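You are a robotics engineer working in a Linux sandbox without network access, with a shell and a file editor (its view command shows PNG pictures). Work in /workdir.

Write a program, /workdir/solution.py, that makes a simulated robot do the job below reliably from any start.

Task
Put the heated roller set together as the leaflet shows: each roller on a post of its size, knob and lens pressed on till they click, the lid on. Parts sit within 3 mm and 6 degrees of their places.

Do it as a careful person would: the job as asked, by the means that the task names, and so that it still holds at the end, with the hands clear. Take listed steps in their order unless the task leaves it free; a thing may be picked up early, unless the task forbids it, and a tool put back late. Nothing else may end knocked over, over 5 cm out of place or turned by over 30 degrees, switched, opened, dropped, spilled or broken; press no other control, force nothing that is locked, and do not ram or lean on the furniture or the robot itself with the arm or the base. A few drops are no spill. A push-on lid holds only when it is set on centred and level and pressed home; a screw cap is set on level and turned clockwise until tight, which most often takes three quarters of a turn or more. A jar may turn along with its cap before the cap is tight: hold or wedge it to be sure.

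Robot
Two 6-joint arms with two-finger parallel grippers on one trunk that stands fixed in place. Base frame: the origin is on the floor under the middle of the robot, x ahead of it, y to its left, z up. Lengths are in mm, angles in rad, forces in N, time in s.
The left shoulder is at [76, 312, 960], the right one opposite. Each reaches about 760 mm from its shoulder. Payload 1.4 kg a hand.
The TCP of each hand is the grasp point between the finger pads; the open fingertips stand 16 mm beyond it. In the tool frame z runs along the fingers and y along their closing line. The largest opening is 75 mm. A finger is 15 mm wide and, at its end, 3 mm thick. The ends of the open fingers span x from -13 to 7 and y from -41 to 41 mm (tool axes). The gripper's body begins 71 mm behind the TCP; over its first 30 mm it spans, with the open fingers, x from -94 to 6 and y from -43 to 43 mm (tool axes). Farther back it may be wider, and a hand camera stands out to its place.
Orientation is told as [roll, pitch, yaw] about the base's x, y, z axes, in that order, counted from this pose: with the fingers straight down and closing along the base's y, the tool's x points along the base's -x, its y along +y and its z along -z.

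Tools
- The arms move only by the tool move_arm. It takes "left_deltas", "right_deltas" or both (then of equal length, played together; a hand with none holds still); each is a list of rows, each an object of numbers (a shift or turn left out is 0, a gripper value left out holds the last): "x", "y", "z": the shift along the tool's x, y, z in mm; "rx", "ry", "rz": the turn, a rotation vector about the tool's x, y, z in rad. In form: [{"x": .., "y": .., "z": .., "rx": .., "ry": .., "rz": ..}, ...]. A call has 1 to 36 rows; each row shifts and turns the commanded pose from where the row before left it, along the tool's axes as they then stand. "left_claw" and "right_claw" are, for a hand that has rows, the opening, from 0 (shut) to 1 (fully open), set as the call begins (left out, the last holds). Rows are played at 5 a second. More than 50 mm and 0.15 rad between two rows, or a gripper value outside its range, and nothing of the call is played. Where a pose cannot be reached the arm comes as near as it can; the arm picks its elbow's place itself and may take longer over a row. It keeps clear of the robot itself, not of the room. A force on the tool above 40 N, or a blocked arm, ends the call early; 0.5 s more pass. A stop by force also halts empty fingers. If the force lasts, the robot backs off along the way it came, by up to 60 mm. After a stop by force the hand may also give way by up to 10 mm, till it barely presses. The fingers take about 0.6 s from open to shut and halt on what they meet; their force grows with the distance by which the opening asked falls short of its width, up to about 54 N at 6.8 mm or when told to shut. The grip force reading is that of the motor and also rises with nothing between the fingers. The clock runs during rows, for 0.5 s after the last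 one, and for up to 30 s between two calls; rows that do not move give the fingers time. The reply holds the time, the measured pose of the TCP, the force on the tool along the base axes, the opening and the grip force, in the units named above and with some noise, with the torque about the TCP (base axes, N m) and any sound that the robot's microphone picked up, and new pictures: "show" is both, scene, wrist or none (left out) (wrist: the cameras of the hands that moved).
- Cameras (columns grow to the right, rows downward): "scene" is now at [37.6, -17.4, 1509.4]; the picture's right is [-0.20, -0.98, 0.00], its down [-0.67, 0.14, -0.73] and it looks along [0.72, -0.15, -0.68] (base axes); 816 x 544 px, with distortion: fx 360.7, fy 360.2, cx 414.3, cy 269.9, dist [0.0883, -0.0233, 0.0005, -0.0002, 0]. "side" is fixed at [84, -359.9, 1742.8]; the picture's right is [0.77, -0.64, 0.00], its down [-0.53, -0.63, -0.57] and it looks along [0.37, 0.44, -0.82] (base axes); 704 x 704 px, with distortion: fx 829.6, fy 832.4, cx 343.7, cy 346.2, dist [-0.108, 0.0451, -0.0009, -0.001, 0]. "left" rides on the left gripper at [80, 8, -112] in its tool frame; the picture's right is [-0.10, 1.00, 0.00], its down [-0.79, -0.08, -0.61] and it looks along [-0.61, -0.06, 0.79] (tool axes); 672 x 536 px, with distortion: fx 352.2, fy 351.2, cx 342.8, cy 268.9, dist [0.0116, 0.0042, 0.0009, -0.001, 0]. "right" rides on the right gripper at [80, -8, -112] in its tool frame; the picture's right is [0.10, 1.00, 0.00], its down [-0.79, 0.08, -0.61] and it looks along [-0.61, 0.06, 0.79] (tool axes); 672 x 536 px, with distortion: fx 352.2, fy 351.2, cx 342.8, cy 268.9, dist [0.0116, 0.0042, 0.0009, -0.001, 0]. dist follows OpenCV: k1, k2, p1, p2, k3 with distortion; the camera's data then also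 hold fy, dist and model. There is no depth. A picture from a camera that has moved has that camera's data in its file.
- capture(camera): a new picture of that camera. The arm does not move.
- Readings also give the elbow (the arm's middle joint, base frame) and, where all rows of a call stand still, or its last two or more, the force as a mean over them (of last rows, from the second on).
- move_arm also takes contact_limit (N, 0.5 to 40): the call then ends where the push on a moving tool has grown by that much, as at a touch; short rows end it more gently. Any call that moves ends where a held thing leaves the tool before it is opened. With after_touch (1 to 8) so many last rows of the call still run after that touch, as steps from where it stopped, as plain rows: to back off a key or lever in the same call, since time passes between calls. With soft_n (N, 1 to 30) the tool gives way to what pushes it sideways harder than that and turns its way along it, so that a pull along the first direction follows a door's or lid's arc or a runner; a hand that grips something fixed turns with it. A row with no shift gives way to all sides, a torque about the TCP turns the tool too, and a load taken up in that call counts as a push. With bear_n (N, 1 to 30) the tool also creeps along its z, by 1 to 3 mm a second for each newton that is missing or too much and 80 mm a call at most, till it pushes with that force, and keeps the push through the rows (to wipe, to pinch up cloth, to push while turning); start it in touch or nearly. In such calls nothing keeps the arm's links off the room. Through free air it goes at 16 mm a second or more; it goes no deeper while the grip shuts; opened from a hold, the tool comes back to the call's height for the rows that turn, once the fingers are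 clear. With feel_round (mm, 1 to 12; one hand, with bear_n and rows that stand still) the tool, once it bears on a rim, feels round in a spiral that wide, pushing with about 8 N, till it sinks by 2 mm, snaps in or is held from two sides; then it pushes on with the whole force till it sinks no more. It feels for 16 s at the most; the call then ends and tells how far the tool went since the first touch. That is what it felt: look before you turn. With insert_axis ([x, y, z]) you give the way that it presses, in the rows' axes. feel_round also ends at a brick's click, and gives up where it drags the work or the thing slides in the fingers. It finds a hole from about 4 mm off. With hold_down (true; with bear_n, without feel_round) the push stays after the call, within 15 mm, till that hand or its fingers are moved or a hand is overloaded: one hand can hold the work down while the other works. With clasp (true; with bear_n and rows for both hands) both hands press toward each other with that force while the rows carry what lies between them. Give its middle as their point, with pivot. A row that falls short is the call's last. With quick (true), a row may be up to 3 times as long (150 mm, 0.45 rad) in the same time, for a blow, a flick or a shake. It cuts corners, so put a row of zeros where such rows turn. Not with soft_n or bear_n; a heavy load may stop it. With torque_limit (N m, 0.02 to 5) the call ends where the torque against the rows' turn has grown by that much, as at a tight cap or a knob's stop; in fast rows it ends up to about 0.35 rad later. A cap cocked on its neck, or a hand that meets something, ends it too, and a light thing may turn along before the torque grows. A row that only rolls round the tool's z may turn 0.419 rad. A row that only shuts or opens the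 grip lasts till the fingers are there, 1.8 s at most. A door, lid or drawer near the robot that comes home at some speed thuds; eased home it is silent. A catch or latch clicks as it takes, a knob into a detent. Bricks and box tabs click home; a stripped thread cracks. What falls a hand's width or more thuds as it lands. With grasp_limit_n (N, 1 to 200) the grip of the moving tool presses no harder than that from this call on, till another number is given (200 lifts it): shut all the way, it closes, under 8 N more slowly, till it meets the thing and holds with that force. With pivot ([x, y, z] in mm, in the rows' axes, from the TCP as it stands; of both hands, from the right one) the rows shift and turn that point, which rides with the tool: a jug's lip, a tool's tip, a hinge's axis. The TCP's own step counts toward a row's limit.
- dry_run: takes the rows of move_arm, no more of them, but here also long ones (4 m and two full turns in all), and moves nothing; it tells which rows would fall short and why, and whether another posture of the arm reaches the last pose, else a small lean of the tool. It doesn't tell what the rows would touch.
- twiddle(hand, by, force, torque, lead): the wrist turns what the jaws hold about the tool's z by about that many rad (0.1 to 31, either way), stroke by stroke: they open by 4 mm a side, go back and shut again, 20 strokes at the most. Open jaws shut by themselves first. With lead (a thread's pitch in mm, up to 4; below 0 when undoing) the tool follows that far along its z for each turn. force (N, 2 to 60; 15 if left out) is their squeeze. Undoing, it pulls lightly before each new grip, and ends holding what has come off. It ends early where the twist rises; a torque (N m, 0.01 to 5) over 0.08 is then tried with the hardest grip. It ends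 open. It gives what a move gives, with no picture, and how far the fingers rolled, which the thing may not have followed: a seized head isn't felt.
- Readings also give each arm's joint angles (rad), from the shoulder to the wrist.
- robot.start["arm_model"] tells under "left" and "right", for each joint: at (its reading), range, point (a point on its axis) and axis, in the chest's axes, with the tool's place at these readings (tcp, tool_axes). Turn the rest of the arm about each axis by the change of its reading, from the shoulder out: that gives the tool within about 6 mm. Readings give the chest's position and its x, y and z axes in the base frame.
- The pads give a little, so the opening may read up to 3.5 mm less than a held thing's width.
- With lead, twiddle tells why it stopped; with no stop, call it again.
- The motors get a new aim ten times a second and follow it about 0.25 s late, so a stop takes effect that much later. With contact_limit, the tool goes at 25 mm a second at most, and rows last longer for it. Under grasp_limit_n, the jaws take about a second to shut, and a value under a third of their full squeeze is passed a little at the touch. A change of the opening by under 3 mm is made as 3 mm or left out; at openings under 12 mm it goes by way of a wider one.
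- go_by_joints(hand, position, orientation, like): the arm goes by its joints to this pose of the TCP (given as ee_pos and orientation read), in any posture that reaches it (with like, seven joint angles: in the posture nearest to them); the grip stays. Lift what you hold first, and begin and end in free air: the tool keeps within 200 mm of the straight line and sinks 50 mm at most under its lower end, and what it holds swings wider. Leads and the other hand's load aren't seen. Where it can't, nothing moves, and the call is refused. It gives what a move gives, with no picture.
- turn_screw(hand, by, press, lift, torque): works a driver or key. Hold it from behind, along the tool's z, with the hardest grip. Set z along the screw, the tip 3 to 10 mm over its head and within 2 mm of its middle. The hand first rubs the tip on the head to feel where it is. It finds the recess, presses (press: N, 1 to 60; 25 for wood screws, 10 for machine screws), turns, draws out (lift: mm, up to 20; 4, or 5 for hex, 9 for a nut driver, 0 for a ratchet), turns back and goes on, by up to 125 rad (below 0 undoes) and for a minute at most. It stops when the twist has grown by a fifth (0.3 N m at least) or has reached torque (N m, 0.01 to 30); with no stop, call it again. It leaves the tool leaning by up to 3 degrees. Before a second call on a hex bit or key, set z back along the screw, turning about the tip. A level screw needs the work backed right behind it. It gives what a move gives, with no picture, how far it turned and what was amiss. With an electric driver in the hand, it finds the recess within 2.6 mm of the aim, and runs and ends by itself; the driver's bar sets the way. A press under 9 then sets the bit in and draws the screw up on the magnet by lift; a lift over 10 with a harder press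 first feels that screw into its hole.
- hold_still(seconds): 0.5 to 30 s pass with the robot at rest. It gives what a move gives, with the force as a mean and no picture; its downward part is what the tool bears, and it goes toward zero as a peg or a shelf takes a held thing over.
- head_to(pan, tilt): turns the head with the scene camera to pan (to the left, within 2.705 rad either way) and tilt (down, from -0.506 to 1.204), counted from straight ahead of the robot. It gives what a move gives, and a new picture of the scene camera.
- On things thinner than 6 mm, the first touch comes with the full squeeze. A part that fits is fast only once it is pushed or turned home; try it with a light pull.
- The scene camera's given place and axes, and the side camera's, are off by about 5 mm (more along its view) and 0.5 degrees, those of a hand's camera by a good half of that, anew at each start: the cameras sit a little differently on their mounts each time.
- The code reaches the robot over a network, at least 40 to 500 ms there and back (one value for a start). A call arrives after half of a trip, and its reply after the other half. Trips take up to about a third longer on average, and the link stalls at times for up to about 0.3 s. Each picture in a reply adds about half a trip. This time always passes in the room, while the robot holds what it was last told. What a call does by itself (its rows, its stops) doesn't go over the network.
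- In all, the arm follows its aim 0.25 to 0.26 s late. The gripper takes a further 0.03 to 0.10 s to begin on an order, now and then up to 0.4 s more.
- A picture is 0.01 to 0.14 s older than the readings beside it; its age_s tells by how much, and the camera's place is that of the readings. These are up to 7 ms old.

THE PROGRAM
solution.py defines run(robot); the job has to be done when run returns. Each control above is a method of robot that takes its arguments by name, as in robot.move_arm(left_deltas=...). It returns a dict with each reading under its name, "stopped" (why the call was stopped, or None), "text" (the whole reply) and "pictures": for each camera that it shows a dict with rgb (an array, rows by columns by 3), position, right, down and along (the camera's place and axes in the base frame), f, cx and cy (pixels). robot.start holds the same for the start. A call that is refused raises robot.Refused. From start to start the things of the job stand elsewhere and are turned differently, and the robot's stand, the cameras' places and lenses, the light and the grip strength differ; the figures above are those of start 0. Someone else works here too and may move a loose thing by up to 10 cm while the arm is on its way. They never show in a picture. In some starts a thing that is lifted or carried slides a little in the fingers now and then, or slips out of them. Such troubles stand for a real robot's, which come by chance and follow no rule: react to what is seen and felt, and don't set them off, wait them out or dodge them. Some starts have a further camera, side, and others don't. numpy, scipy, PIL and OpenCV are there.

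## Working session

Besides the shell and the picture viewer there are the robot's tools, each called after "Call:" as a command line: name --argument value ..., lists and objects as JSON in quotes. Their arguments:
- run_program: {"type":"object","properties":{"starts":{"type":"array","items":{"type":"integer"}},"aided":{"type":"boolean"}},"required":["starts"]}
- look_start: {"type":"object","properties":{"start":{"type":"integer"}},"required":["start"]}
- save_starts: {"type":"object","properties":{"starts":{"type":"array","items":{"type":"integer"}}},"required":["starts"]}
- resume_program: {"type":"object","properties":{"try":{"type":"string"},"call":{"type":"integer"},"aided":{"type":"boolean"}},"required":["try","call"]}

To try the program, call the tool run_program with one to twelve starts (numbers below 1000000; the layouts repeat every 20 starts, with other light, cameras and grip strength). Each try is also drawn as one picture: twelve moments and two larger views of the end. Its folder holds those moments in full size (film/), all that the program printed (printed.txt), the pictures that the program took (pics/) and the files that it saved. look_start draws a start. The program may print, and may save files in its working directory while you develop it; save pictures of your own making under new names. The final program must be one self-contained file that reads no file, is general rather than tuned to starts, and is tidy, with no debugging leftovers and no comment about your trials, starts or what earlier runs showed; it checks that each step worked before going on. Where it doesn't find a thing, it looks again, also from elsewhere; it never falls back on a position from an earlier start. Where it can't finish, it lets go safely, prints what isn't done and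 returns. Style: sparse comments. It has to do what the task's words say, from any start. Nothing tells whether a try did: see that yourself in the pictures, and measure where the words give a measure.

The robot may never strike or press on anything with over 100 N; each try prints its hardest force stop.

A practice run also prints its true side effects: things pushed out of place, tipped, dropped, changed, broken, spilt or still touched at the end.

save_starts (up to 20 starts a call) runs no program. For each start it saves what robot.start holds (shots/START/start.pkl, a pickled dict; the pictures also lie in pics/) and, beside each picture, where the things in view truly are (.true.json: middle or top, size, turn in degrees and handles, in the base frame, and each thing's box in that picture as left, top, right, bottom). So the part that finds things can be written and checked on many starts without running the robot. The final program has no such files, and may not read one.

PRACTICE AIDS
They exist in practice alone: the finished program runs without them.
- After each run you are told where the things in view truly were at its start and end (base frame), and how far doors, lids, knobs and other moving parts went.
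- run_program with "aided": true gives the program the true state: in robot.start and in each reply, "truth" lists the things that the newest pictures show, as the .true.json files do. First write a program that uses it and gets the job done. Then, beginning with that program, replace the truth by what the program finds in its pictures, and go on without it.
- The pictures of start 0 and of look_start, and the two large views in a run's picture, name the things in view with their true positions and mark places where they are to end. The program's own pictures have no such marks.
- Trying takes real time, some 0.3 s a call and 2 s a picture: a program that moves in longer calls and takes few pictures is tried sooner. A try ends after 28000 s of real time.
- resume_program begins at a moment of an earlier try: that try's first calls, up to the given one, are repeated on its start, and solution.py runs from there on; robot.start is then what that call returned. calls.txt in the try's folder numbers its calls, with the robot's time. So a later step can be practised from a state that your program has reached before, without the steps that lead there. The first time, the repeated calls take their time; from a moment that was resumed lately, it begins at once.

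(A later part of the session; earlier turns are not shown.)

```bash
cd /workdir && cat src/f_bench.py src/g_moves.py
```

```text
class Hand(Arm):
    """An arm with the frames of its tool, camera and fingers as they truly lie. The wrist's frame holds
    what the six joints' offsets and the mount make of the reading, the tool's the rest of the error."""
    REST = spread(2.5, .5)

    def __init__(self, robot, side, world):
        self.world = world
        self.offsets, self.effect = Frame(world, doubt=vec(.8, 1, 1.2, 2, 2, 3) * DEG), 0
        self.wrist = Frame(world, doubt=spread(4, 1))
        self.tool = Frame(world, self.wrist, doubt=self.REST)
        self.fingers = [Frame(world, self.tool, solids=finger_shape(way)) for way in (-1, 1)]
        super().__init__(robot, side)
        mount = inv(self.reading) @ camera_pose(robot.start['pictures'][side])
        self.camera = Frame(world, self.tool, mount, spread(2.5, .3))
        self.pieces = [*self.fingers, Frame(world, self.tool, solids=palm_shape())]
        shapes = [piece.solids for piece in self.pieces]
        self.skins = [np.vstack([solid.skin(step) for solid, step in zip(solids, steps)]) for solids, steps in zip(
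            [*shapes[:2], shapes[2] + camera_shape(*mount[:3, 3])], [(5, 10, 16), (5, 10, 16), (16, 25, 10, 14)])]
        self.looked, self.load, self.span = self.reading, None, 0
        self.outward = np.sign(self.pivots[1][1])
        self.home = pose(self.pivots[1] * (1, 1, 0) + (210, 50 * self.outward, 1010), tool_axes(10 * DEG, 0))

    def read(self, reply):
        super().read(reply)
        self.wrist.base = self.reading
        for finger, way in zip(self.fingers, (-1, 1)):
            finger.T = pose((0, way * self.opening / 2, 0))

    def play(self, *arguments, **options):
        reply = super().play(*arguments, **options)
        if self.load and not self.grips():
            part, self.load = self.load, None
            self.world.attach(part, None)
            part.known = False
            raise Trouble(f'the {part.name} has slipped out')
        return reply

    def grips(self):
        return self.span - 5.5 < self.opening < self.span + 3

    def points(self, opening):
        return np.vstack([skin + (0, way * opening / 2, 0) for skin, way in zip(self.skins, (-1, 1, 0))])

    def aim(self, T):
        """The reading at which the tool truly lies at T."""
        return T @ inv(self.tool.pose) @ self.reading

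    def drift(self):
        """Carries the tool's error over to a new posture. On the way its load may have slid down."""
        far, angle = apart(self.reading, self.looked)
        way, world = far + 200 * angle, self.world
        effect = np.kron(np.eye(2), self.reading[:3, :3].T) @ self.forward(self.q)[1]
        world.follow(self.wrist, self.offsets, effect - self.effect)
        kept = np.exp(-(way / 300) ** 2)
        world.follow(self.tool, self.tool, (kept - 1) * np.eye(6))
        world.loosen(self.tool, self.REST * np.sqrt(1 - kept ** 2) + spread(.3, .07) * min(way + .1, 16) ** .5)
        if self.load:
            world.loosen(self.load, spread(UP * min(far / 40, 3), 0))
        self.looked, self.effect = self.reading, effect


class Part(Frame):
    """grip: the height on the part, and how far along the pads it lies. stops: the heights over its seat at
    which it is lined up, to within play; the last lies 5 mm over the edge that it has to pass."""

    def __init__(self, world, name, solids, seat, width, grip, stops, play, clicks=False):
        super().__init__(world, solids=solids, name=name)
        self.seat, self.width, self.grip, self.stops, self.play = seat, width, grip, stops, play
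        self.clicks = clicks
        self.known = self.offered = self.done = False
        corners = np.vstack([solid.corners for solid in solids])
        self.height, self.half = corners[:, 2].max(), abs(corners[:, :2]).max(0)
        self.round = abs(self.half[0] - self.half[1]) < 1
        self.wide = min(width + 22, 75)
        self.on_side = pose((-self.height / 2, 0, self.half[0]), turn((0, np.pi / 2, 0)))
        self.flip = pose(UP * self.height, np.diag([1, -1, -1]))
        self.skin = np.vstack([solid.skin(max(6, solid.radius / 8)) for solid in solids])

    def spins(self, T):
        """Whether at T it is the same from all sides."""
        return self.round and not lies(T)

    def doubt(self, T):
        """How it may be off if it rests about at T."""
        return spread((.5, 4, 4), (8, 0, 0)) if lies(T) else spread((5, 5, .5), 0 if self.round else UP * 6)


def grid(span, step):
    line = np.arange(-(span // step), span // step + 1) * step
    return np.stack(np.meshgrid(line, line, [0.]), -1).reshape(-1, 3)


class Bench:
    """What stands where, as the cameras tell it."""

    def __init__(self, robot):
        self.robot = robot
        world = self.world = World()
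        self.hands = self.left, self.right = [Hand(robot, side, world) for side in ('left', 'right')]
        self.table = Frame(world)
        self.heater = Frame(world, solids=heater_shape(), name='heater')
        self.heater.known = False
        self.parts = [Part(world, size + ' roller', roller_shape(size), vec(x, SIZES[size][6], DECK),
                           2 * SIZES[size][1], (54, 2), [POST + 5], 2) for size in SIZES for x in POST_ROWS]
        self.parts += [Part(world, 'pin cup', cup_shape(), CUP_RING, 38, (38, 6), [14], 1.4),
                       Part(world, 'lens', lens_shape(), SOCKET, 13.5, (13, 12), [11], .9, True),
                       Part(world, 'knob', knob_shape(), SHAFT, 25.5, (12, 10), [15], 1, True),
                       Part(world, 'lid', lid_shape(), LID_SEAT, 69, (83, 10), [72, RIM + 7], 1.3)]
        self.failures, self.way, self.taken = [], (None, 0), None
        self.random = np.random.default_rng(0)

    def seat(self, part):
        return self.heater.pose @ pose(part.seat)

    def unseen(self, view):
        return [piece for hand in self.hands if hand.camera is not view.camera for piece in hand.pieces]

    def take_in(self, view):
        """Fits all to a picture. If that goes poorly, the camera, the heater or a load may lie farther off."""
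        world, skip = self.world, self.unseen(view)
        start = world.save()
        world.fit(view, skip)
        found = lambda: np.prod(world.tally(world.things()))
        for change, group, least, poor, good in ((self.turn_camera, self.obstacles(), 14, .7, .45),
                                                 (self.jolt_camera, self.obstacles(), 70, .3, .6),
                                                 (self.move_heater, self.assembly(), 70, .3, .6),
                                                 (self.slide_load, self.loads(), 14, .87, .6)):
            count, share = world.tally(group)
            if count >= least and share < poor:
                first, before, seen = world.save(), found(), world.seen
                world.restore(start)
                change(view)
                changed = world.save()
                world.fit(view, skip)
                if found() > before + 7 + .06 * count and world.tally(group)[1] > good:
                    print('     took', change.__name__, round(before), round(found()))  #dev
                    start = changed
                else:
                    world.restore(first)
                    world.seen = seen
        gone, seen = world.missing(), world.seen
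        if gone:
            world.restore(start)
            world.fit(view, skip + gone)
            world.seen = {**seen, **world.seen}

    def scatter(self, view, things, T, doubt):
        """The move, in the axes T, that lays the things' colours best on the picture."""
        edges = Edges(view, things, [thing for thing in self.world.things() if thing not in things], 9).telling()
        best = np.eye(4)
        for scale, depth in ((2.5, 5), (.6, 3), (.2, 2)) * (len(edges.points) > 5):
            steps = self.random.uniform(-scale, scale, (1200, 6)) * doubt
            moves = np.tile(np.eye(4), (len(steps), 1, 1))
            moves[1:, :3, 3], moves[1:, :3, :3] = steps[1:, :3], Rotation.from_rotvec(steps[1:, 3:]).as_matrix()
            best = best @ moves[view.likeness(edges, T @ best @ moves @ inv(T), depth).argmax()]
        return best

    def turn_camera(self, view):
        tool, world, cov = view.camera.parent, self.world, self.world.cov
        move = self.scatter(view, self.obstacles(), tool.pose, world.doubt(tool, self.heater) + spread(1.5, .5))
        world.tell(tool, self.heater, inv(self.heater.pose) @ tool.pose @ inv(move), spread(.1, .01))
        world.cov = cov

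    def jolt_camera(self, view):
        self.world.loosen(view.camera.parent, spread(7, 1.5))
        self.turn_camera(view)

    def move_heater(self, view):
        move = self.scatter(view, self.assembly(), self.heater.pose, spread((40, 40, 0), UP * 4))
        self.heater.T = self.heater.T @ move
        self.world.loosen(self.heater, spread((5, 5, 0), UP * 3))

    def slide_load(self, view):
        for part in self.loads():
            part.T = self.scatter(view, [part], part.parent.pose, spread((3, 0, 3), (0, 5, 0))) @ part.T
            A = adjoint(inv(part.T))
            self.world.cov[part.slot, part.slot] += A * spread((2, .3, 2), (.5, 3, .5)) ** 2 @ A.T

    def loads(self):
        """The held parts that reach far enough out of the fingers to show how they lie."""
        return [hand.load for hand in self.hands if hand.load and hand.load.height > 30]

    def obstacles(self, but=None):
        grounds = self.table, self.heater
        return [thing for thing in self.world.things() if thing.parent in grounds and thing is not but]

    def assembly(self):
        return [thing for thing in self.obstacles() if self.heater in (thing, thing.parent)]

    def find_heater(self, view):
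        """Two of its ring marks give a guess at its place and height; the fit tells which guess holds."""
        world, eye = self.world, view.camera.at
        rings = [(size[0], vec(x, size[6], DECK), size[5] - 3) for size in SIZES.values() for x in POST_ROWS]
        rays = {colour: [ray / -ray[2] for ray in view.blobs(colour) if ray[2] < -.1] for colour, _, _ in rings}
        guesses = []
        for (one, a, _), (other, b, _) in itertools.combinations(rings, 2):
            for ra, rb in itertools.product(rays[one], rays[other]):
                drop = norm(b - a) / (norm(rb - ra) + 1e-9)
                if one != other and 90 < drop < 600:
                    T = upright((0, 0, 0), np.arctan2(*(rb - ra)[1::-1]) - np.arctan2(*(b - a)[1::-1]))
                    guesses.append(shifted(T, eye + drop * ra - place(T, a)))
        if not guesses:
            return False
        guesses, score = np.array(guesses), 0
        around = np.array([turn(UP * k * np.pi / 4)[0] for k in range(8)])
        for colour, middle, radius in rings:
            for kind, r, weight in ((colour, radius, 1), ('white', radius + 10, .25)):
                points = np.einsum('mij,nj->mni', guesses[:, :3, :3], middle + r * around) + guesses[:, None, :3, 3]
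                share = view.sample(cv2.GaussianBlur(view.share(kind), (0, 0), 2), view.project(points))
                score = score + weight * np.sqrt(share.mean(1))
        saved, best = world.save(), (.55, None)
        for T in guesses[np.argsort(-score)[:6]]:
            world.put(self.table, None, T, spread(40, UP * 10))
            world.put(self.heater, self.table, np.eye(4), 0)
            world.fit(view, self.unseen(view))
            count, share = world.seen.get(self.heater, (0, 0))
            if count > 40 and share > best[0]:
                best = share, world.save()
            world.restore(saved)
            if best[0] > .8:
                break
        world.restore(best[1] or saved)
        return self.heater.known

    def guesses(self, part, view, posture, yaws):
        """Places on the table or the heater where a part's colour fits in this posture, the best first."""
        eye, others, found = view.camera.at, self.obstacles(part), []
        depth, middle = max(2.5, part.half[0] / 10), place(posture, UP * part.height / 2)[2]
        rays = view.blobs(part.solids[0].colour) if part.round else view.blobs('violet', 200)
        for ray, (ground, level) in itertools.product(rays, ((self.table, 0), (self.heater, DECK))):
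            foot = eye + ray * (ground.at[2] + level + middle - eye[2]) / ray[2] - UP * middle
            if ray[2] > -.1 or not self.within_reach(foot):
                continue
            shifts = grid(1.4 * middle + 6, depth * 1.2)
            if level:
                shifts = shifts[self.gap(foot + shifts - UP * 6, [self.heater]) < 0]
            shifts = shifts[self.gap(foot + shifts + UP * (8 + part.half[0] * bool(level)), others) > part.half[0] - 4]
            moves = np.tile(np.eye(4), (len(shifts), 1, 1))
            moves[:, :3, 3] = shifts
            for yaw in yaws if len(moves) else ():
                part.parent, part.T = None, upright(foot, yaw * DEG) @ posture
                edges = Edges(view, [part], spacing=5 if part.round else 10).telling()
                if len(edges.points) > 5:
                    score = view.likeness(edges, moves, depth) / max(len(edges.points), .7 * edges.whole)
                    found.append((score.max(), ground, inv(ground.pose) @ shifted(part.T, shifts[score.argmax()])))
        return [guess[1:] for guess in sorted(found, key=lambda guess: -guess[0]) if guess[0] > .2]

    def tries(self, part, view, fallen):
        """Where to try a part: in its seat, standing elsewhere, and lying either way round. With each
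        come its doubt, and the share of its edges that is enough to try no further."""
        if part.offered:
            yield self.heater, pose(part.seat), spread(1, 1.5), .6
        for ground, T in self.guesses(part, view, np.eye(4), [0] if part.round else np.arange(-90, 90, 7.5))[:4]:
            yield ground, T, part.doubt(T), .8
        if fallen and part.round:
            for ground, T in self.guesses(part, view, part.on_side, range(0, 360, 15))[:3]:
                for way in (T, T @ part.flip):
                    yield ground, way, part.doubt(T), 1

    def find(self, part, view, fallen=False):
        """Looks for a part. Edges that it takes from its twin don't count, and if it lies, an end has to show."""
        world, best = self.world, (0, None, self.world.seen)
        saved, others = world.save(), [thing for thing in world.things() if thing is not part]
        twins = [thing for thing in others if thing.name == part.name]
        twins_found = lambda *more: sum(np.prod(seen) for seen in world.match(view, twins, [*others, *more]).values())
        before = twins_found()
        for ground, T, doubt, enough in self.tries(part, view, fallen):
            world.put(part, ground, T, doubt)
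            world.fit(view, others)
            count, share = world.tally([part])
            share = (count * share + twins_found(part) - before) / max(count, .4 * Edges(view, [part]).whole + 1)
            sideways = lies(T) and abs(unit(place(inv(part.pose), view.camera.at) - UP * part.height / 2)[2]) < .4
< truncated lines 273-299 >
        return better

    def within_reach(self, point):
        return min(norm(point - hand.pivots[1]) for hand in self.hands) < 790

    def gap(self, points, things):
        """About how far each point is from the nearest of the things."""
        gaps = np.full(len(points), 60.)
        for thing in things:
            local = place(inv(thing.pose), points)
            for solid in thing.solids:
                near = np.linalg.norm(local - solid.middle, axis=1) < solid.radius + 60
                gaps[near] = np.minimum(gaps[near], solid.gap(local[near]))
        return gaps


class Mover(Bench):
    """Looking, and moving a hand without touching anything. Poses here are the true ones."""

    def look(self, hand):
        reply = hand.play([], 1, show='wrist')
        for each in self.hands:
            each.read(reply)
            each.drift()
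        view = View(reply['pictures'][hand.side], hand.camera)
        if self.heater.known:
            self.take_in(view)
            self.notice(view)
            dev_look(self, hand, view, reply)  #dev
        return view

    def notice(self, view):
        """Finds anew what has been moved on the table, if the rest of the picture fits."""
        gone = [part for part in self.world.missing() if part in self.parts and part.parent is self.table]
        count, share = self.world.tally([thing for thing in self.obstacles() if thing not in gone])
        for part in gone if count > 40 and share > .6 else ():
            before = part.at  #dev
            self.find(part, view)
            print('     notice', part.name, part.at - before)  #dev

    def sees(self, thing, least=.35):
        count, share = self.world.tally([thing])
        return count * share >= 8 and share >= least

    def gaps(self, hand, T, opening, but=None):
        """The room between the hand at T and the table, and each thing on it."""
        points = place(T, hand.points(opening))
        gaps = [self.gap(points, [thing]).min() for thing in self.obstacles(but)]
        return vec(points[:, 2].min() - self.table.at[2] + 3, *gaps)

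    def hidden(self, hand, T, part, foot):
        """How far other parts reach into the sight of a part at foot, for the hand at T."""
        line = np.linspace(place(T, hand.camera.T[:3, 3]), foot + UP * 10, 25)
        others = [thing for thing in self.obstacles(part) if thing is not self.heater]
        return max(part.half[0] - self.gap(line, others).min(), 0) * part.round

    def safe_height(self, hand, goal):
        """How high the tool has to pass on its way to the goal."""
        points = hand.points(hand.opening)
        if hand.load:
            points = np.vstack([points, place(hand.load.T, hand.load.skin)])
        first, height = hand.tool.pose, -np.inf
        boxes = [place(thing.pose, solid.corners) for thing in self.obstacles() for solid in thing.solids]
        boxes = [(box.min(0) - 15, box.max(0) + 15) for box in boxes]
        for share in np.linspace(0, 1, int(apart(first, goal)[0] / 25) + 3):
            T = between(first, goal, share)
            cloud = place(T, points)
            for low, high in boxes:
                over = ((cloud[:, :2] > low[:2]) & (cloud[:, :2] < high[:2])).all(1)
                if over.any():
                    height = max(height, T[2, 3] + high[2] + 3 - cloud[over, 2].min())
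        return height

    def halfway(self, hand, goal):
        """A plain posture on the way to the goal; with a load, one over the table."""
        point = min(hand.tool.at, goal[:3, 3], key=lambda point: norm(point - hand.pivots[1]))
        ways = (pose((*point[:2], self.table.at[2] + 160), tool_axes(lean * DEG, hand.bearing(point)))
                for lean in (10, 25, 40) if hand.load)
        return next((T for T in ways if hand.bend(hand.aim(T)) > .8), hand.home)

    def travel(self, hand, goal, **options):
        """Up, across and down; in two legs if the hand has to turn far."""
        far = goal is not hand.home and apart(hand.tool.pose, goal)[1] > 85 * DEG
        for end in ([self.halfway(hand, goal)] if far else []) + [goal]:
            height = self.safe_height(hand, end)
            ways = [shifted(T, UP * (height - T[2, 3])) for T in (hand.tool.pose, end) if T[2, 3] < height - 1]
            hand.move(*[hand.aim(T) for T in (*ways, end)], **options)

    def rise(self, hand, height):
        hand.move(shifted(hand.reading, UP * height), step=10)

    def other(self, hand):
        return self.hands[hand is self.left]

    def park(self, hand):
        if apart(hand.tool.pose, hand.home)[0] > 60:
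            self.travel(hand, hand.home)

    def vantage(self, hand, point, distance, slope, aside, clear=4 * DEG):
        """The tool's pose from which its camera sees the point so far clear of the fingers; None if out of reach."""
        azimuth = hand.bearing(point) + aside
        R = tool_axes(max(58 * DEG + clear - slope, 0), azimuth)
        for far in distance + np.arange(0, 130, 20):
            eye = point - far * vec(np.cos(slope) * np.cos(azimuth), np.cos(slope) * np.sin(azimuth), -np.sin(slope))
            T = pose(eye - R @ hand.camera.T[:3, 3], R)
            if hand.bend(hand.aim(T)) > .8 and self.gaps(hand, T, 75).min() > 25 and T[2, 3] > self.table.at[2] + 125:
                return T

    def lookouts(self, part=None, foot=None):
        """Hands and poses to look from: first those with the best sight of a part's place, then all over the bench."""
        if part and self.within_reach(foot):
            views = [(hand, self.vantage(hand, foot + UP * 25, 270, slope * DEG, aside * DEG))
                     for slope, aside in ((45, 0), (45, 25), (45, -25), (35, 0), (35, 40), (35, -40))
                     for hand in sorted(self.hands, key=lambda hand: norm(hand.pivots[1] - foot))]
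            views = [view for view in views if view[1] is not None]
            yield from sorted(views, key=lambda view: self.hidden(*view, part, foot))[:4]
        for x, y, lean, azimuth in ((370, 130, 24, -12), (270, 130, 0, -12), (350, 400, 24, 20), (450, 130, 35, -25)):
            for hand in self.hands:
                yield hand, pose((x, y * hand.outward, 1010), tool_axes(lean * DEG, azimuth * DEG * hand.outward))

    def visit(self, hand, T):
        self.park(self.other(hand))
        self.travel(hand, T, **hand.claw(75))
        return self.look(hand)

    def close_in(self, hand, frame, goal, within, twist=None):
        """Brings a frame that rides with the hand to its goal, going by the readings."""
        for step in range(5):
            miss, angle = goal() - frame.at, twist and twist()
            miss[2] *= abs(miss[2]) > 1.5 * within + .5
            if max(norm(miss), 90 * abs(angle or 0)) < within or norm(miss) > 6 and step > 2:
                break
            if norm(miss) > 6:
                hand.move(upright(frame.at + miss, angle or 0) @ pose(-frame.at) @ hand.reading, step=8)
            else:
                hand.nudge(frame.at, miss, angle)

    def align(self, hand, eye, frame, goal, within, twist=None):
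        """Looks and corrects till a frame that rides with the hand stands over its goal."""
        for left in range(5, -1, -1):
            miss = goal() - frame.at
            print('    align', -miss, twist and round(twist() / DEG, 1))  #dev
            if max(norm(miss[:2]), 90 * abs(twist()) if twist else 0) < within * (1 if left > 2 else 1.7):
                return
            if left:
                self.close_in(hand, frame, goal, within * .8, twist)
                self.look(eye)
        raise Trouble(f'the {hand.side} hand could not be lined up')


# How a hand may lean against a part's axis. With the first ones the part can stand, with the others it has fallen.
LEANS = np.r_[16:61:4, 75, 90, 105, 120, 132, -48, -60, -75, -90, -105, -120, -130] * DEG
STANDING = abs(LEANS - 38 * DEG) < 25 * DEG
HANDLING = 2.5  # what it costs to take a part up once more


class Planner(Mover):
    """Chooses the hand for a part and how it leans. A part keeps its lean in the hand from start to end."""

    def tilt(self, T, lean):
        return lean - np.sign(lean) * np.pi / 2 * stance(T)

    def around(self, part, T, height, R):
        """The tool's pose with the axes R and the pads round the part at T, so far up its axis."""
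        depth = max(part.grip[1], (19 - part.half[0]) * lies(T))
        return pose(place(T, UP * height) - R[:, 2] * depth, R)

    def hold(self, part, T, lean, azimuth):
        R = tool_axes(self.tilt(T, lean), azimuth if part.spins(T) else azimuth + half_turn(heading(T) - azimuth))
        return self.around(part, T, part.grip[0] if lean in LEANS[STANDING] else part.height / 2, R)

    def asides(self, part, T, lean, straight):
        """How far aside from the straight way a hand may come to the part at T."""
        if lies(T):
            return [2 * half_turn((heading(T) + np.pi * (lean < 0) - straight) / 2)] * int(abs(lean) > 45 * DEG)
        if abs(self.tilt(T, lean) - 38 * DEG) > 25 * DEG:
            return []
        if part.round:
            return vec(0, 10, -10, 20, -20, 30, -30, 45, -45, 60, -60) * DEG
        return [half_turn(heading(T) - straight)]

    def cost(self, hand, part, T, goal, opening):
        """What speaks against a hold: a stretched arm, and things close to the hand or in its camera's way."""
        bend = min(hand.bend(hand.aim(shifted(goal, UP * z))) for z in (0, max(part.stops[0], 50)))
        gaps = self.gaps(hand, goal, opening, part) if bend else np.zeros(1)
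        if gaps.min() <= 0:
            return np.inf
        hidden = self.hidden(hand, shifted(goal, UP * part.stops[0]), part, T[:3, 3])
        return 3 * max(.95 - bend, 0) + .04 * (np.maximum(8 - gaps, 0) ** 2).sum() + .1 * hidden

    def holds(self, hand, part, T, opening):
        """For each lean: what the best hold on the part at T costs, and its azimuth."""
        straight = hand.bearing(T[:3, 3])
        table = np.full((len(LEANS), 2), np.inf)
        for row, lean in zip(table, LEANS):
            for aside in self.asides(part, T, lean, straight):
                goal = self.hold(part, T, lean, straight + aside)
                if abs(aside) >= row[0] or aside == 0 and not hand.bend(hand.aim(goal)):
                    break
                cost = abs(aside) + self.cost(hand, part, T, goal, opening)
                if cost < row[0]:
                    row[:] = cost, straight + aside
        table[:, 0] += 2 * (self.tilt(T, LEANS) - 24 * DEG) ** 2
        if not part.round:  # fingers that lie too flat get no firm hold on the lid's handle
            table[LEANS > 54 * DEG, 0] += 3 * HANDLING
        for failed, lean in self.failures:
            table[:, 0] += .6 * (failed is hand) * (abs(LEANS - lean) < 6 * DEG)
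        return table

    def tight_hold(self, part):
        """The best hold by its sides or its ends on a part that lies in a tight place, with the fingers hardly
        wider than it: the hand, its pose in the part's axes, and the width between the pads."""
        T, ways = part.pose, []
        for hand, quarter, tilt, share in itertools.product(self.hands, range(4), range(-30, 46, 15), (.5, .25, .75)):
            if lies(T) and (share == .5 or part.height > 30 and quarter % 2 == 0):
                span = part.height if quarter % 2 else part.width
                goal = self.around(part, T, share * part.height, tool_axes(tilt * DEG, heading(T) + quarter * 90 * DEG))
                cost = self.cost(hand, part, T, goal, span + 9) + abs(share - .5) + abs(tilt - 20) / 60
                ways.append((cost + self.random.uniform(0, .2 * len(self.failures)), hand, inv(T) @ goal, span))
        cost, *way = min(ways, key=lambda way: way[0], default=[np.inf])
        if cost == np.inf:
            raise Trouble(f'no hand can take the {part.name} to its place')
        return way

    def spots(self, part, *hands, nearer=0, room=35):
        """Free places on the table, among those where things have stood or so much nearer; the handiest first."""
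        hull = ConvexHull(np.vstack([self.footprints, self.footprints - (nearer, 0)]))
        points = grid(400, 15) + (*self.footprints.mean(0), self.table.at[2])
        points = points[(points[:, :2] @ hull.equations[:, :2].T + hull.equations[:, 2]).max(1) < -12 - nearer / 4]
        foot = part.skin[part.skin[:, 2] < 3] + UP * 10
        for point in sorted(points, key=lambda point: sum(norm(point - hand.pivots[1]) ** 2 for hand in hands)):
            T = upright(point, np.mean([hand.bearing(point) for hand in (hands[0], *hands)]))
            if self.gap(place(T, foot), self.obstacles(part)).min() > (room if part.round else 15):
                yield T

    def beds(self, part, *hands):
        """Places to lay a fallen part on: crosswise before one hand, which can then raise it, or in line for both."""
        for spot in itertools.islice(self.spots(part, *hands, nearer=55), 0, 12 * part.round, 5):
            for aside in (0, 180) if hands[1:] else (-105, -90, 90, 105):
                yield spot @ pose(R=turn(UP * aside * DEG)) @ part.on_side

    def plan(self, part):
        """The first leg of the best way to the seat: the lean, the azimuths at both ends, the hand, and the
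        spot if the leg ends on the table. None if there is no way."""
        places = [part.pose, self.seat(part)]
        holds = lambda T, opening=part.wide: [self.holds(hand, part, T, opening) for hand in self.hands]
        table = np.array([holds(places[0]), holds(places[1], min(part.width + 7, 75))])
        taker = self.hands[table[1, :, :, 0].min(1).argmin()]
        giver = self.hands[table[0, :, :, 0][:, STANDING].min(1).argmin()]
        stages = [[], itertools.islice(self.spots(part, taker, giver), 0, 18, 3)]
        if stance(part.pose) and table[0].min() < np.inf:
            stages += [self.beds(part, *hands) for hands in ([self.left], [self.right], self.hands)]
        for stage, spots in enumerate(stages):
            for spot in spots:
                places, table = places + [spot], np.vstack([table, [holds(spot)]])
            legs = table[:, None, ..., 0] + table[..., 0] + HANDLING
            rest = np.where(np.arange(len(places)) == 1, 0, np.inf)
            for _ in range(4):
                rest = np.minimum(rest, (legs.min((2, 3)) + rest).min(1))
            if rest[0] < (np.inf if stage else table[:2, ..., 0].min((1, 2)).sum() + 2 * HANDLING):
                break
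        else:
            return None
        end, k, lean = np.unravel_index((legs[0] + rest[:, None, None]).argmin(), legs[0].shape)
        print('plan', part.name, self.hands[k].side, round(rest[0], 1), vec(LEANS[lean], *table[[0, end], k, lean, 1]) / DEG, end > 1 and (places[end][:3, 3], round(heading(places[end]) / DEG)))  #dev
        return LEANS[lean], *table[[0, end], k, lean, 1], self.hands[k], places[end] if end > 1 else None
```

```bash
cd /workdir && cat src/a_base.py src/c_shapes.py src/e_world.py
```

```text
"""Puts the heated roller set together in the leaflet's order. Lengths in mm, angles in rad."""
import itertools
import re

import cv2
import numpy as np
from scipy.spatial import ConvexHull
from scipy.spatial.transform import Rotation

DEG = np.pi / 180
UP = np.array([0., 0., 1.])


class Trouble(Exception):
    """A step didn't work."""


def vec(*values):
    return np.array(values, float)


def norm(v):
    return float(np.linalg.norm(v))


def unit(v):
    return v / (np.linalg.norm(v, axis=-1, keepdims=True) + 1e-12)


def ramp(x, zero, one):
    return np.clip((x - zero) / (one - zero), 0, 1)


def turn(rotvec):
    return cv2.Rodrigues(np.asarray(rotvec, float))[0]


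def rotvec(R):
    return Rotation.from_matrix(R).as_rotvec()


def pose(t=(0, 0, 0), R=np.eye(3)):
    T = np.eye(4)
    T[:3, :3], T[:3, 3] = R, t
    return T


def numbers(T):
    return np.r_[T[:3, 3], rotvec(T[:3, :3])]


def upright(t, yaw=0.):
    return pose(t, turn(UP * yaw))


def inv(T):
    return pose(-T[:3, :3].T @ T[:3, 3], T[:3, :3].T)


def place(T, points):
    return points @ T[:3, :3].T + T[:3, 3]


def shifted(T, d):
    return pose(T[:3, 3] + d, T[:3, :3])


def between(A, B, s):
    w = rotvec(A[:3, :3].T @ B[:3, :3])
    return pose(A[:3, 3] + s * (B[:3, 3] - A[:3, 3]), A[:3, :3] @ turn(s * w))


def apart(A, B):
    return norm(A[:3, 3] - B[:3, 3]), norm(rotvec(A[:3, :3].T @ B[:3, :3]))


def adjoint(T):
    """Carries a small shift and turn from the frame T into the frame that T is given in."""
    A = np.zeros((6, 6))
    A[:3, :3] = A[3:, 3:] = T[:3, :3]
    A[:3, 3:] = np.cross(T[:3, 3], T[:3, :3].T).T
    return A


def heading(T):
    return np.arctan2(-T[0, 1], T[1, 1])


def stance(T):
    """By how many quarter turns a part at T has fallen over."""
    return int(T[2, 2] < .5) + int(T[2, 2] < -.5)


def lies(T):
    return stance(T) == 1


def half_turn(angle):
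    """The angle, brought within a quarter turn of zero by half turns."""
    return (angle + np.pi / 2) % np.pi - np.pi / 2


def tool_axes(lean, azimuth, roll=0.):
    """Fingers down, then leaning away from the robot towards the azimuth."""
    return Rotation.from_euler('xyz', [roll, -lean, azimuth]).as_matrix() @ np.diag([-1., 1, -1])


class Solid:
    """A convex piece of a thing. Its colour tells how its outline shows in a picture."""

    def __init__(self, corners, colour=None):
        self.corners, self.colour = np.array(corners, float), colour
        hull = ConvexHull(self.corners)
        self.planes = np.unique(hull.equations.round(4), axis=0)
        face, corner = np.nonzero(hull.neighbors > np.arange(len(hull.neighbors))[:, None])
        sides = hull.equations[np.c_[face, hull.neighbors[face, corner]]]
        ends = hull.simplices[face[:, None], (corner[:, None] + [1, 2]) % 3]
        sharp = (sides[:, 0, :3] * sides[:, 1, :3]).sum(1) < .9999
        self.sides, self.edges = sides[sharp], self.corners[ends[sharp]]
        self.middle = (self.corners.min(0) + self.corners.max(0)) / 2
        self.radius = np.linalg.norm(self.corners - self.middle, axis=1).max()

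    def shows(self, eye):
        """A flat mark is lost when it is seen from the side."""
        flat = self.colour in HUES and np.ptp(self.corners[:, 2]) < 1
        return self.colour and not (flat and abs(unit(eye - self.middle)[2]) < .3)

    def outline(self, eye, step):
        """Points on the outline as seen from the eye, their tangents and their ways out."""
        facing = self.sides[..., :3] @ eye + self.sides[..., 3] > 0
        rim = facing[:, 0] != facing[:, 1]
        first, along = self.edges[rim, 0], self.edges[rim, 1] - self.edges[rim, 0]
        length = np.linalg.norm(along, axis=1)
        run = np.cumsum(length)
        marks = np.arange(step / 2, length.sum(), step)
        k = np.searchsorted(run, marks)
        points = first[k] + along[k] * (1 - (run[k] - marks) / length[k])[:, None]
        return points, unit(along[k]), unit(points - self.middle)

    def hides(self, points, eye, margin):
        ray = points - eye
        share = np.clip(ray @ (self.middle - eye) / (ray * ray).sum(1), 0, 1)
        near = np.linalg.norm(eye + share[:, None] * ray - self.middle, axis=1) < self.radius + 2
        start = self.planes[:, :3] @ eye + self.planes[:, 3] - margin[near, None]
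        slope = ray[near] @ self.planes[:, :3].T + 1e-12
        meet = -start / slope
        enter = np.where(slope < 0, meet, 0).max(1, initial=0)
        leave = np.where(slope > 0, meet, 1).min(1, initial=1)
        near[near] = (leave > enter) & (enter > 0)
        return near

    def gap(self, points):
        return (points @ self.planes[:, :3].T + self.planes[:, 3]).max(1)

    def skin(self, step):
        """Points all over the surface."""
        axes = [np.linspace(a, b, int((b - a) / step) + 2) for a, b in zip(self.corners.min(0), self.corners.max(0))]
        grid = np.stack(np.meshgrid(*axes), -1).reshape(-1, 3)
        gap = self.gap(grid)
        ridges = [np.linspace(a, b, int(norm(b - a) / step) + 2) for a, b in self.edges]
        return np.unique(np.vstack([grid[(gap < .1) & (gap > -step / 2)], *ridges]).round(1), axis=0)


def lathe(profile, colour=None, at=(0, 0, 0), sides=32):
    angles = np.arange(sides) * 2 * np.pi / sides
    return Solid([vec(r * np.cos(a), r * np.sin(a), z) + at for r, z in profile for a in angles], colour)


def drum(radius, low, high, colour=None, at=(0, 0, 0)):
    return lathe([(radius, low), (radius, high)], colour, at)


def block(xs, ys, zs, colour=None, bevel=0., sunk=False):
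    """A box with rounded edges; if sunk, those of its foot are sharp."""
    inner = [(a + bevel, b - bevel) for a, b in (sorted(xs), sorted(ys), (zs[0] - sunk * bevel, zs[1]))]
    ways = unit(vec(*itertools.product((0, 1), repeat=3))[1:]) * bevel
    corners = [vec(inner[0][i], inner[1][j], inner[2][k]) + way * (2 * vec(i, j, k) - 1)
               for i, j, k in itertools.product((0, 1), repeat=3) for way in ways]
    return Solid(np.maximum(corners, (-np.inf, -np.inf, zs[0])), colour)


# The set's measures. A thing's origin is the middle of its foot; the heater's x points away from its panel.
DECK, POST, RIM = 35.7, 49.8, 7.
SIZES = {  # colour; radius of flange, body, cap mark, post and ring mark; the posts' y
    'large': ('purple', 19.05, 18.15, 11.3, 11., 16.9, 68.),
    'medium': ('pink', 15.55, 14.7, 9.2, 8., 13.4, 18.),
    'small': ('teal', 12.5, 11.65, 7.3, 5.1, 10.3, -26.)}
POST_ROWS = (46., -14.)
SOCKET, SHAFT, CUP_RING, LID_SEAT = vec(-65, 75, DECK), vec(-65, -60, DECK), vec(16, -70, DECK), vec(16, 0, DECK)


def heater_shape():
    solids = [block((-84, 84), (-110, 110), (0, DECK), None, 5), drum(10.4, 0, 5.8, 'black', SOCKET),
              lathe([(2.9, 0), (2.9, 7.3), (1.9, 9.8)], 'any', SHAFT), drum(22.9, 0, 8.7, None, CUP_RING),
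              drum(23.2, 8.9, 9, 'bright', CUP_RING), drum(20.7, 8.9, 9, 'hollow', CUP_RING)]
    for colour, _, _, _, post, mark, y in SIZES.values():
        for x in POST_ROWS:
            solids += [drum(mark, 0, .1, colour, (x, y, DECK)),
                       lathe([(post, 0), (post, POST - 4.1), (post - 3, POST)], 'any', (x, y, DECK))]
    for way in (-1, 1):
        for xs, ys in ((way * vec(59.9, 62.2), (-105.2, 105.2)), (vec(-62.2, 62.2), way * vec(102.9, 105.2))):
            solids += [block(LID_SEAT[0] + xs, ys, DECK + vec(0, RIM - .1)),
                       block(LID_SEAT[0] + xs, ys, DECK + vec(RIM - .1, RIM), 'bright')]
    return solids


def roller_shape(size):
    colour, flange, body, mark = SIZES[size][:4]
    return [drum(body, 4.2, 57.6, colour), drum(mark, 62.7, 62.8, colour), drum(flange, 0, 4.2, 'white'),
            lathe([(flange, 57.6), (flange, 61), (flange - 1.7, 62.7)], 'white')]


def cup_shape():
    return [lathe([(17.2, 0), (19, 2.6), (19, 45)], 'yellow'), drum(12, 45, 53)]


def knob_shape():
    return [lathe([(12.7, 0), (12.7, 16.1), (10.9, 17.9)], 'violet'), drum(4.4, -.1, 0, 'dark')]


def lens_shape():
    return [lathe([(6.8, 0), (6.8, 13.4), (6, 16.2), (4.1, 18.3), (1.5, 19.4)], 'red')]


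def lid_shape():
    return [block((-56.6, 56.6), (-99.7, 99.7), (0, 71.8), 'tint', 3.5, True),
            block((-7.9, 7.9), (-34.6, 34.6), (71.8, 89.5), 'dark', 2.5)]


def finger_shape(side):
    """In tool axes, from the inner face."""
    cuts = [[(x, side * y, z) for x in (7, far) for y in (0, thick)]
            for z, far, thick in ((16, -4, 2.8), (-15.5, -32, 8.2), (-53, -62, 24.5))]
    return [Solid(cuts[0] + cuts[1], 'dark'), Solid(cuts[1] + cuts[2]), block((-70, 8), (0, side * 32), (-80, -53))]


def palm_shape():
    return [block((-94, 8), (-45, 45), (-101, -56)), block((-94, 15), (-45, 45), (-200, -101))]


def camera_shape(x, y, z):
    return [block((x - 12, x + 24), (y - 15, y + 15), (z - 26, z + 10), None, 12),
            block((15, x), (y - 7, y + 7), (z - 18, z))]


class Frame:
    """A pose T on a parent frame, or on a base that the robot reports; with solids it is a thing."""

    def __init__(self, world, parent=None, T=np.eye(4), doubt=0., solids=(), name=''):
        self.parent, self.T, self.solids, self.name = parent, T, solids, name
        self.base = np.eye(4)
        self.known = True
        self.casts = []
        self.slot = slice(len(world.cov), len(world.cov) + 6)
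        world.frames.append(self)
        world.cov = np.pad(world.cov, (0, 6))
        world.loosen(self, doubt)

    @property
    def pose(self):
        return (self.parent.pose if self.parent else self.base) @ self.T

    @property
    def at(self):
        return self.pose[:3, 3]


def spread(shift, angle):
    """Standard deviations for a frame; each may be one number or three, and angles are in degrees."""
    return np.r_[np.ones(3) * shift, np.ones(3) * angle * DEG]


class World:
    """Keeps all frames in one Kalman filter and fits them to the outlines in pictures."""

    def __init__(self):
        self.frames, self.cov = [], np.zeros((0, 0))
        self.seen = {}

    def things(self):
        return [frame for frame in self.frames if frame.solids and frame.known]

    def loosen(self, frame, doubt):
        self.cov[frame.slot, frame.slot] += np.eye(6) * np.square(doubt)

    def put(self, frame, parent, T, doubt):
        frame.parent, frame.T, frame.known = parent, T, True
        self.cov[frame.slot] = self.cov[:, frame.slot] = 0
        self.loosen(frame, doubt)

    def relative(self, frame, other):
        """How the filter's state moves a frame against another, in the first one's axes."""
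        A = np.zeros((6, len(self.cov)))
        back = inv(frame.pose)
        for link, sign in ((frame, 1), (other, -1)):
            while link:
                A[:, link.slot] += sign * adjoint(back @ link.pose)
                link = link.parent
        return A

    def doubt(self, frame, other):
        A = self.relative(frame, other)
        return np.sqrt(np.maximum(np.diag(A @ self.cov @ A.T), 0))

    def attach(self, frame, parent):
        F = np.eye(len(self.cov))
        F[frame.slot] = self.relative(frame, parent)
        self.cov = F @ self.cov @ F.T
        frame.parent, frame.T = parent, inv(parent.pose if parent else np.eye(4)) @ frame.pose

    def tell(self, frame, parent, T, doubt):
        """Takes in that a frame lies about at T on another."""
        error = inv(parent.pose @ T) @ frame.pose
        A = self.relative(frame, parent)
        gain = self.cov @ A.T @ np.linalg.inv(A @ self.cov @ A.T + np.diag(np.square(doubt)))
        self.step([each.T for each in self.frames], -gain @ numbers(error))
        self.cov = self.cov - gain @ A @ self.cov

    def follow(self, frame, source, A):
        """Moves a frame by A times the six numbers of another."""
        change = A @ numbers(source.T)
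        frame.T = frame.T @ pose(change[:3], turn(change[3:]))
        self.cov[frame.slot] += A @ self.cov[source.slot]
        self.cov[:, frame.slot] += self.cov[:, source.slot] @ A.T

    def step(self, poses, change):
        for frame, T in zip(self.frames, poses):
            frame.T = T @ pose(change[frame.slot][:3], turn(change[frame.slot][3:]))

    def save(self):
        return [(frame.parent, frame.T, frame.known) for frame in self.frames], self.cov.copy()

    def restore(self, saved):
        for frame, state in zip(self.frames, saved[0]):
            frame.parent, frame.T, frame.known = state
        self.cov = saved[1].copy()

    def gradients(self, view, edges, things):
        """How far each edge moves across itself, in pixels, when its thing moves in its own axes."""
        camera = view.camera.pose
        local = place(inv(camera), edges.points)
        across = edges.normals * view.focal / local[:, 2:]
        pull = np.c_[across, -(across * local[:, :2]).sum(1) / local[:, 2]] @ camera[:3, :3].T
        T = np.array([thing.pose for thing in things])[edges.owner]
        return np.hstack([np.einsum('ni,nij->nj', v, T[:, :3, :3])
                          for v in (pull, np.cross(edges.points - T[:, :3, 3], pull))])

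    def fit(self, view, skip=()):
        """Draws the frames towards the picture, first by colour from afar and then by all edges."""
        things = [thing for thing in self.things() if thing not in skip]
        poses, change = [frame.T for frame in self.frames], np.zeros(len(self.cov))
        floor = np.diag(spread(.25, .2) ** 2)
        cov = self.cov
        for limit in (22, 13, 8, 5, 3, 2):
            edges = Edges(view, things, skip, 7 if limit > 3 else 4)
            if not len(edges.points):
                break
            links = [self.relative(thing, view.camera) for thing in things]
            J = self.gradients(view, edges, things)
            prior = np.array([A @ self.cov @ A.T for A in links])[edges.owner]
            reach = np.minimum(2 + 3.5 * np.sqrt(np.einsum('ni,nij,nj->n', J, prior, J)), limit)
            if limit > 5 and reach.max() < limit * .7:
                continue
            offset, score = view.seek(edges, reach)
            score *= (score > .1) * (~np.isin(edges.colours, FAINT) | (reach < 5.5))
            A = np.vstack([links[k] for k in np.unique(edges.owner)])
            first = change
            for _ in range(4):
                H, pull = np.zeros((len(A), len(A))), np.zeros(len(A))
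                for n, k in enumerate(np.unique(edges.owner)):
                    these, rows = edges.owner == k, slice(6 * n, 6 * n + 6)
                    miss = offset[these] - J[these] @ (links[k] @ (change - first))
                    weight = score[these] / (1 + (4 * miss / reach[these]) ** 2) / (reach[these] / 3) ** 2
                    own = J[these].T @ (J[these] * weight[:, None])
                    cap = np.linalg.inv(np.eye(6) + own @ floor)
                    H[rows, rows], pull[rows] = cap @ own, cap @ (J[these].T @ (weight * miss))
                gain = self.cov @ A.T @ np.linalg.inv(np.eye(len(A)) + H @ A @ self.cov @ A.T)
                change = gain @ (pull + H @ A @ change)
            self.step(poses, change)
            cov = self.cov - gain @ H @ A @ self.cov
        self.cov = (cov + cov.T) / 2
        self.seen = self.match(view, things, skip)

    def match(self, view, things, others):
        """For each thing: how many of its telling edges are in view, and the share that is found in place."""
        edges = Edges(view, things, others).telling()
        if not len(edges.points):
            return {}
        offset, score = view.seek(edges, np.full(len(edges.points), 2.5))
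        found = (score > .1) & (abs(offset) < np.maximum(1.2, .5 * edges.scale))
        return {things[k]: ((edges.owner == k).sum(), found[edges.owner == k].mean()) for k in np.unique(edges.owner)}

    def tally(self, things):
        """How many edges of these things the last picture should show, and the share of them that it did."""
        count, share = np.reshape([self.seen.get(thing, (0, 0)) for thing in things], (-1, 2)).T
        return count.sum(), count @ share / max(count.sum(), 1)

    def missing(self):
        return [thing for thing, (count, share) in self.seen.items() if count >= 14 and share < .3]
```

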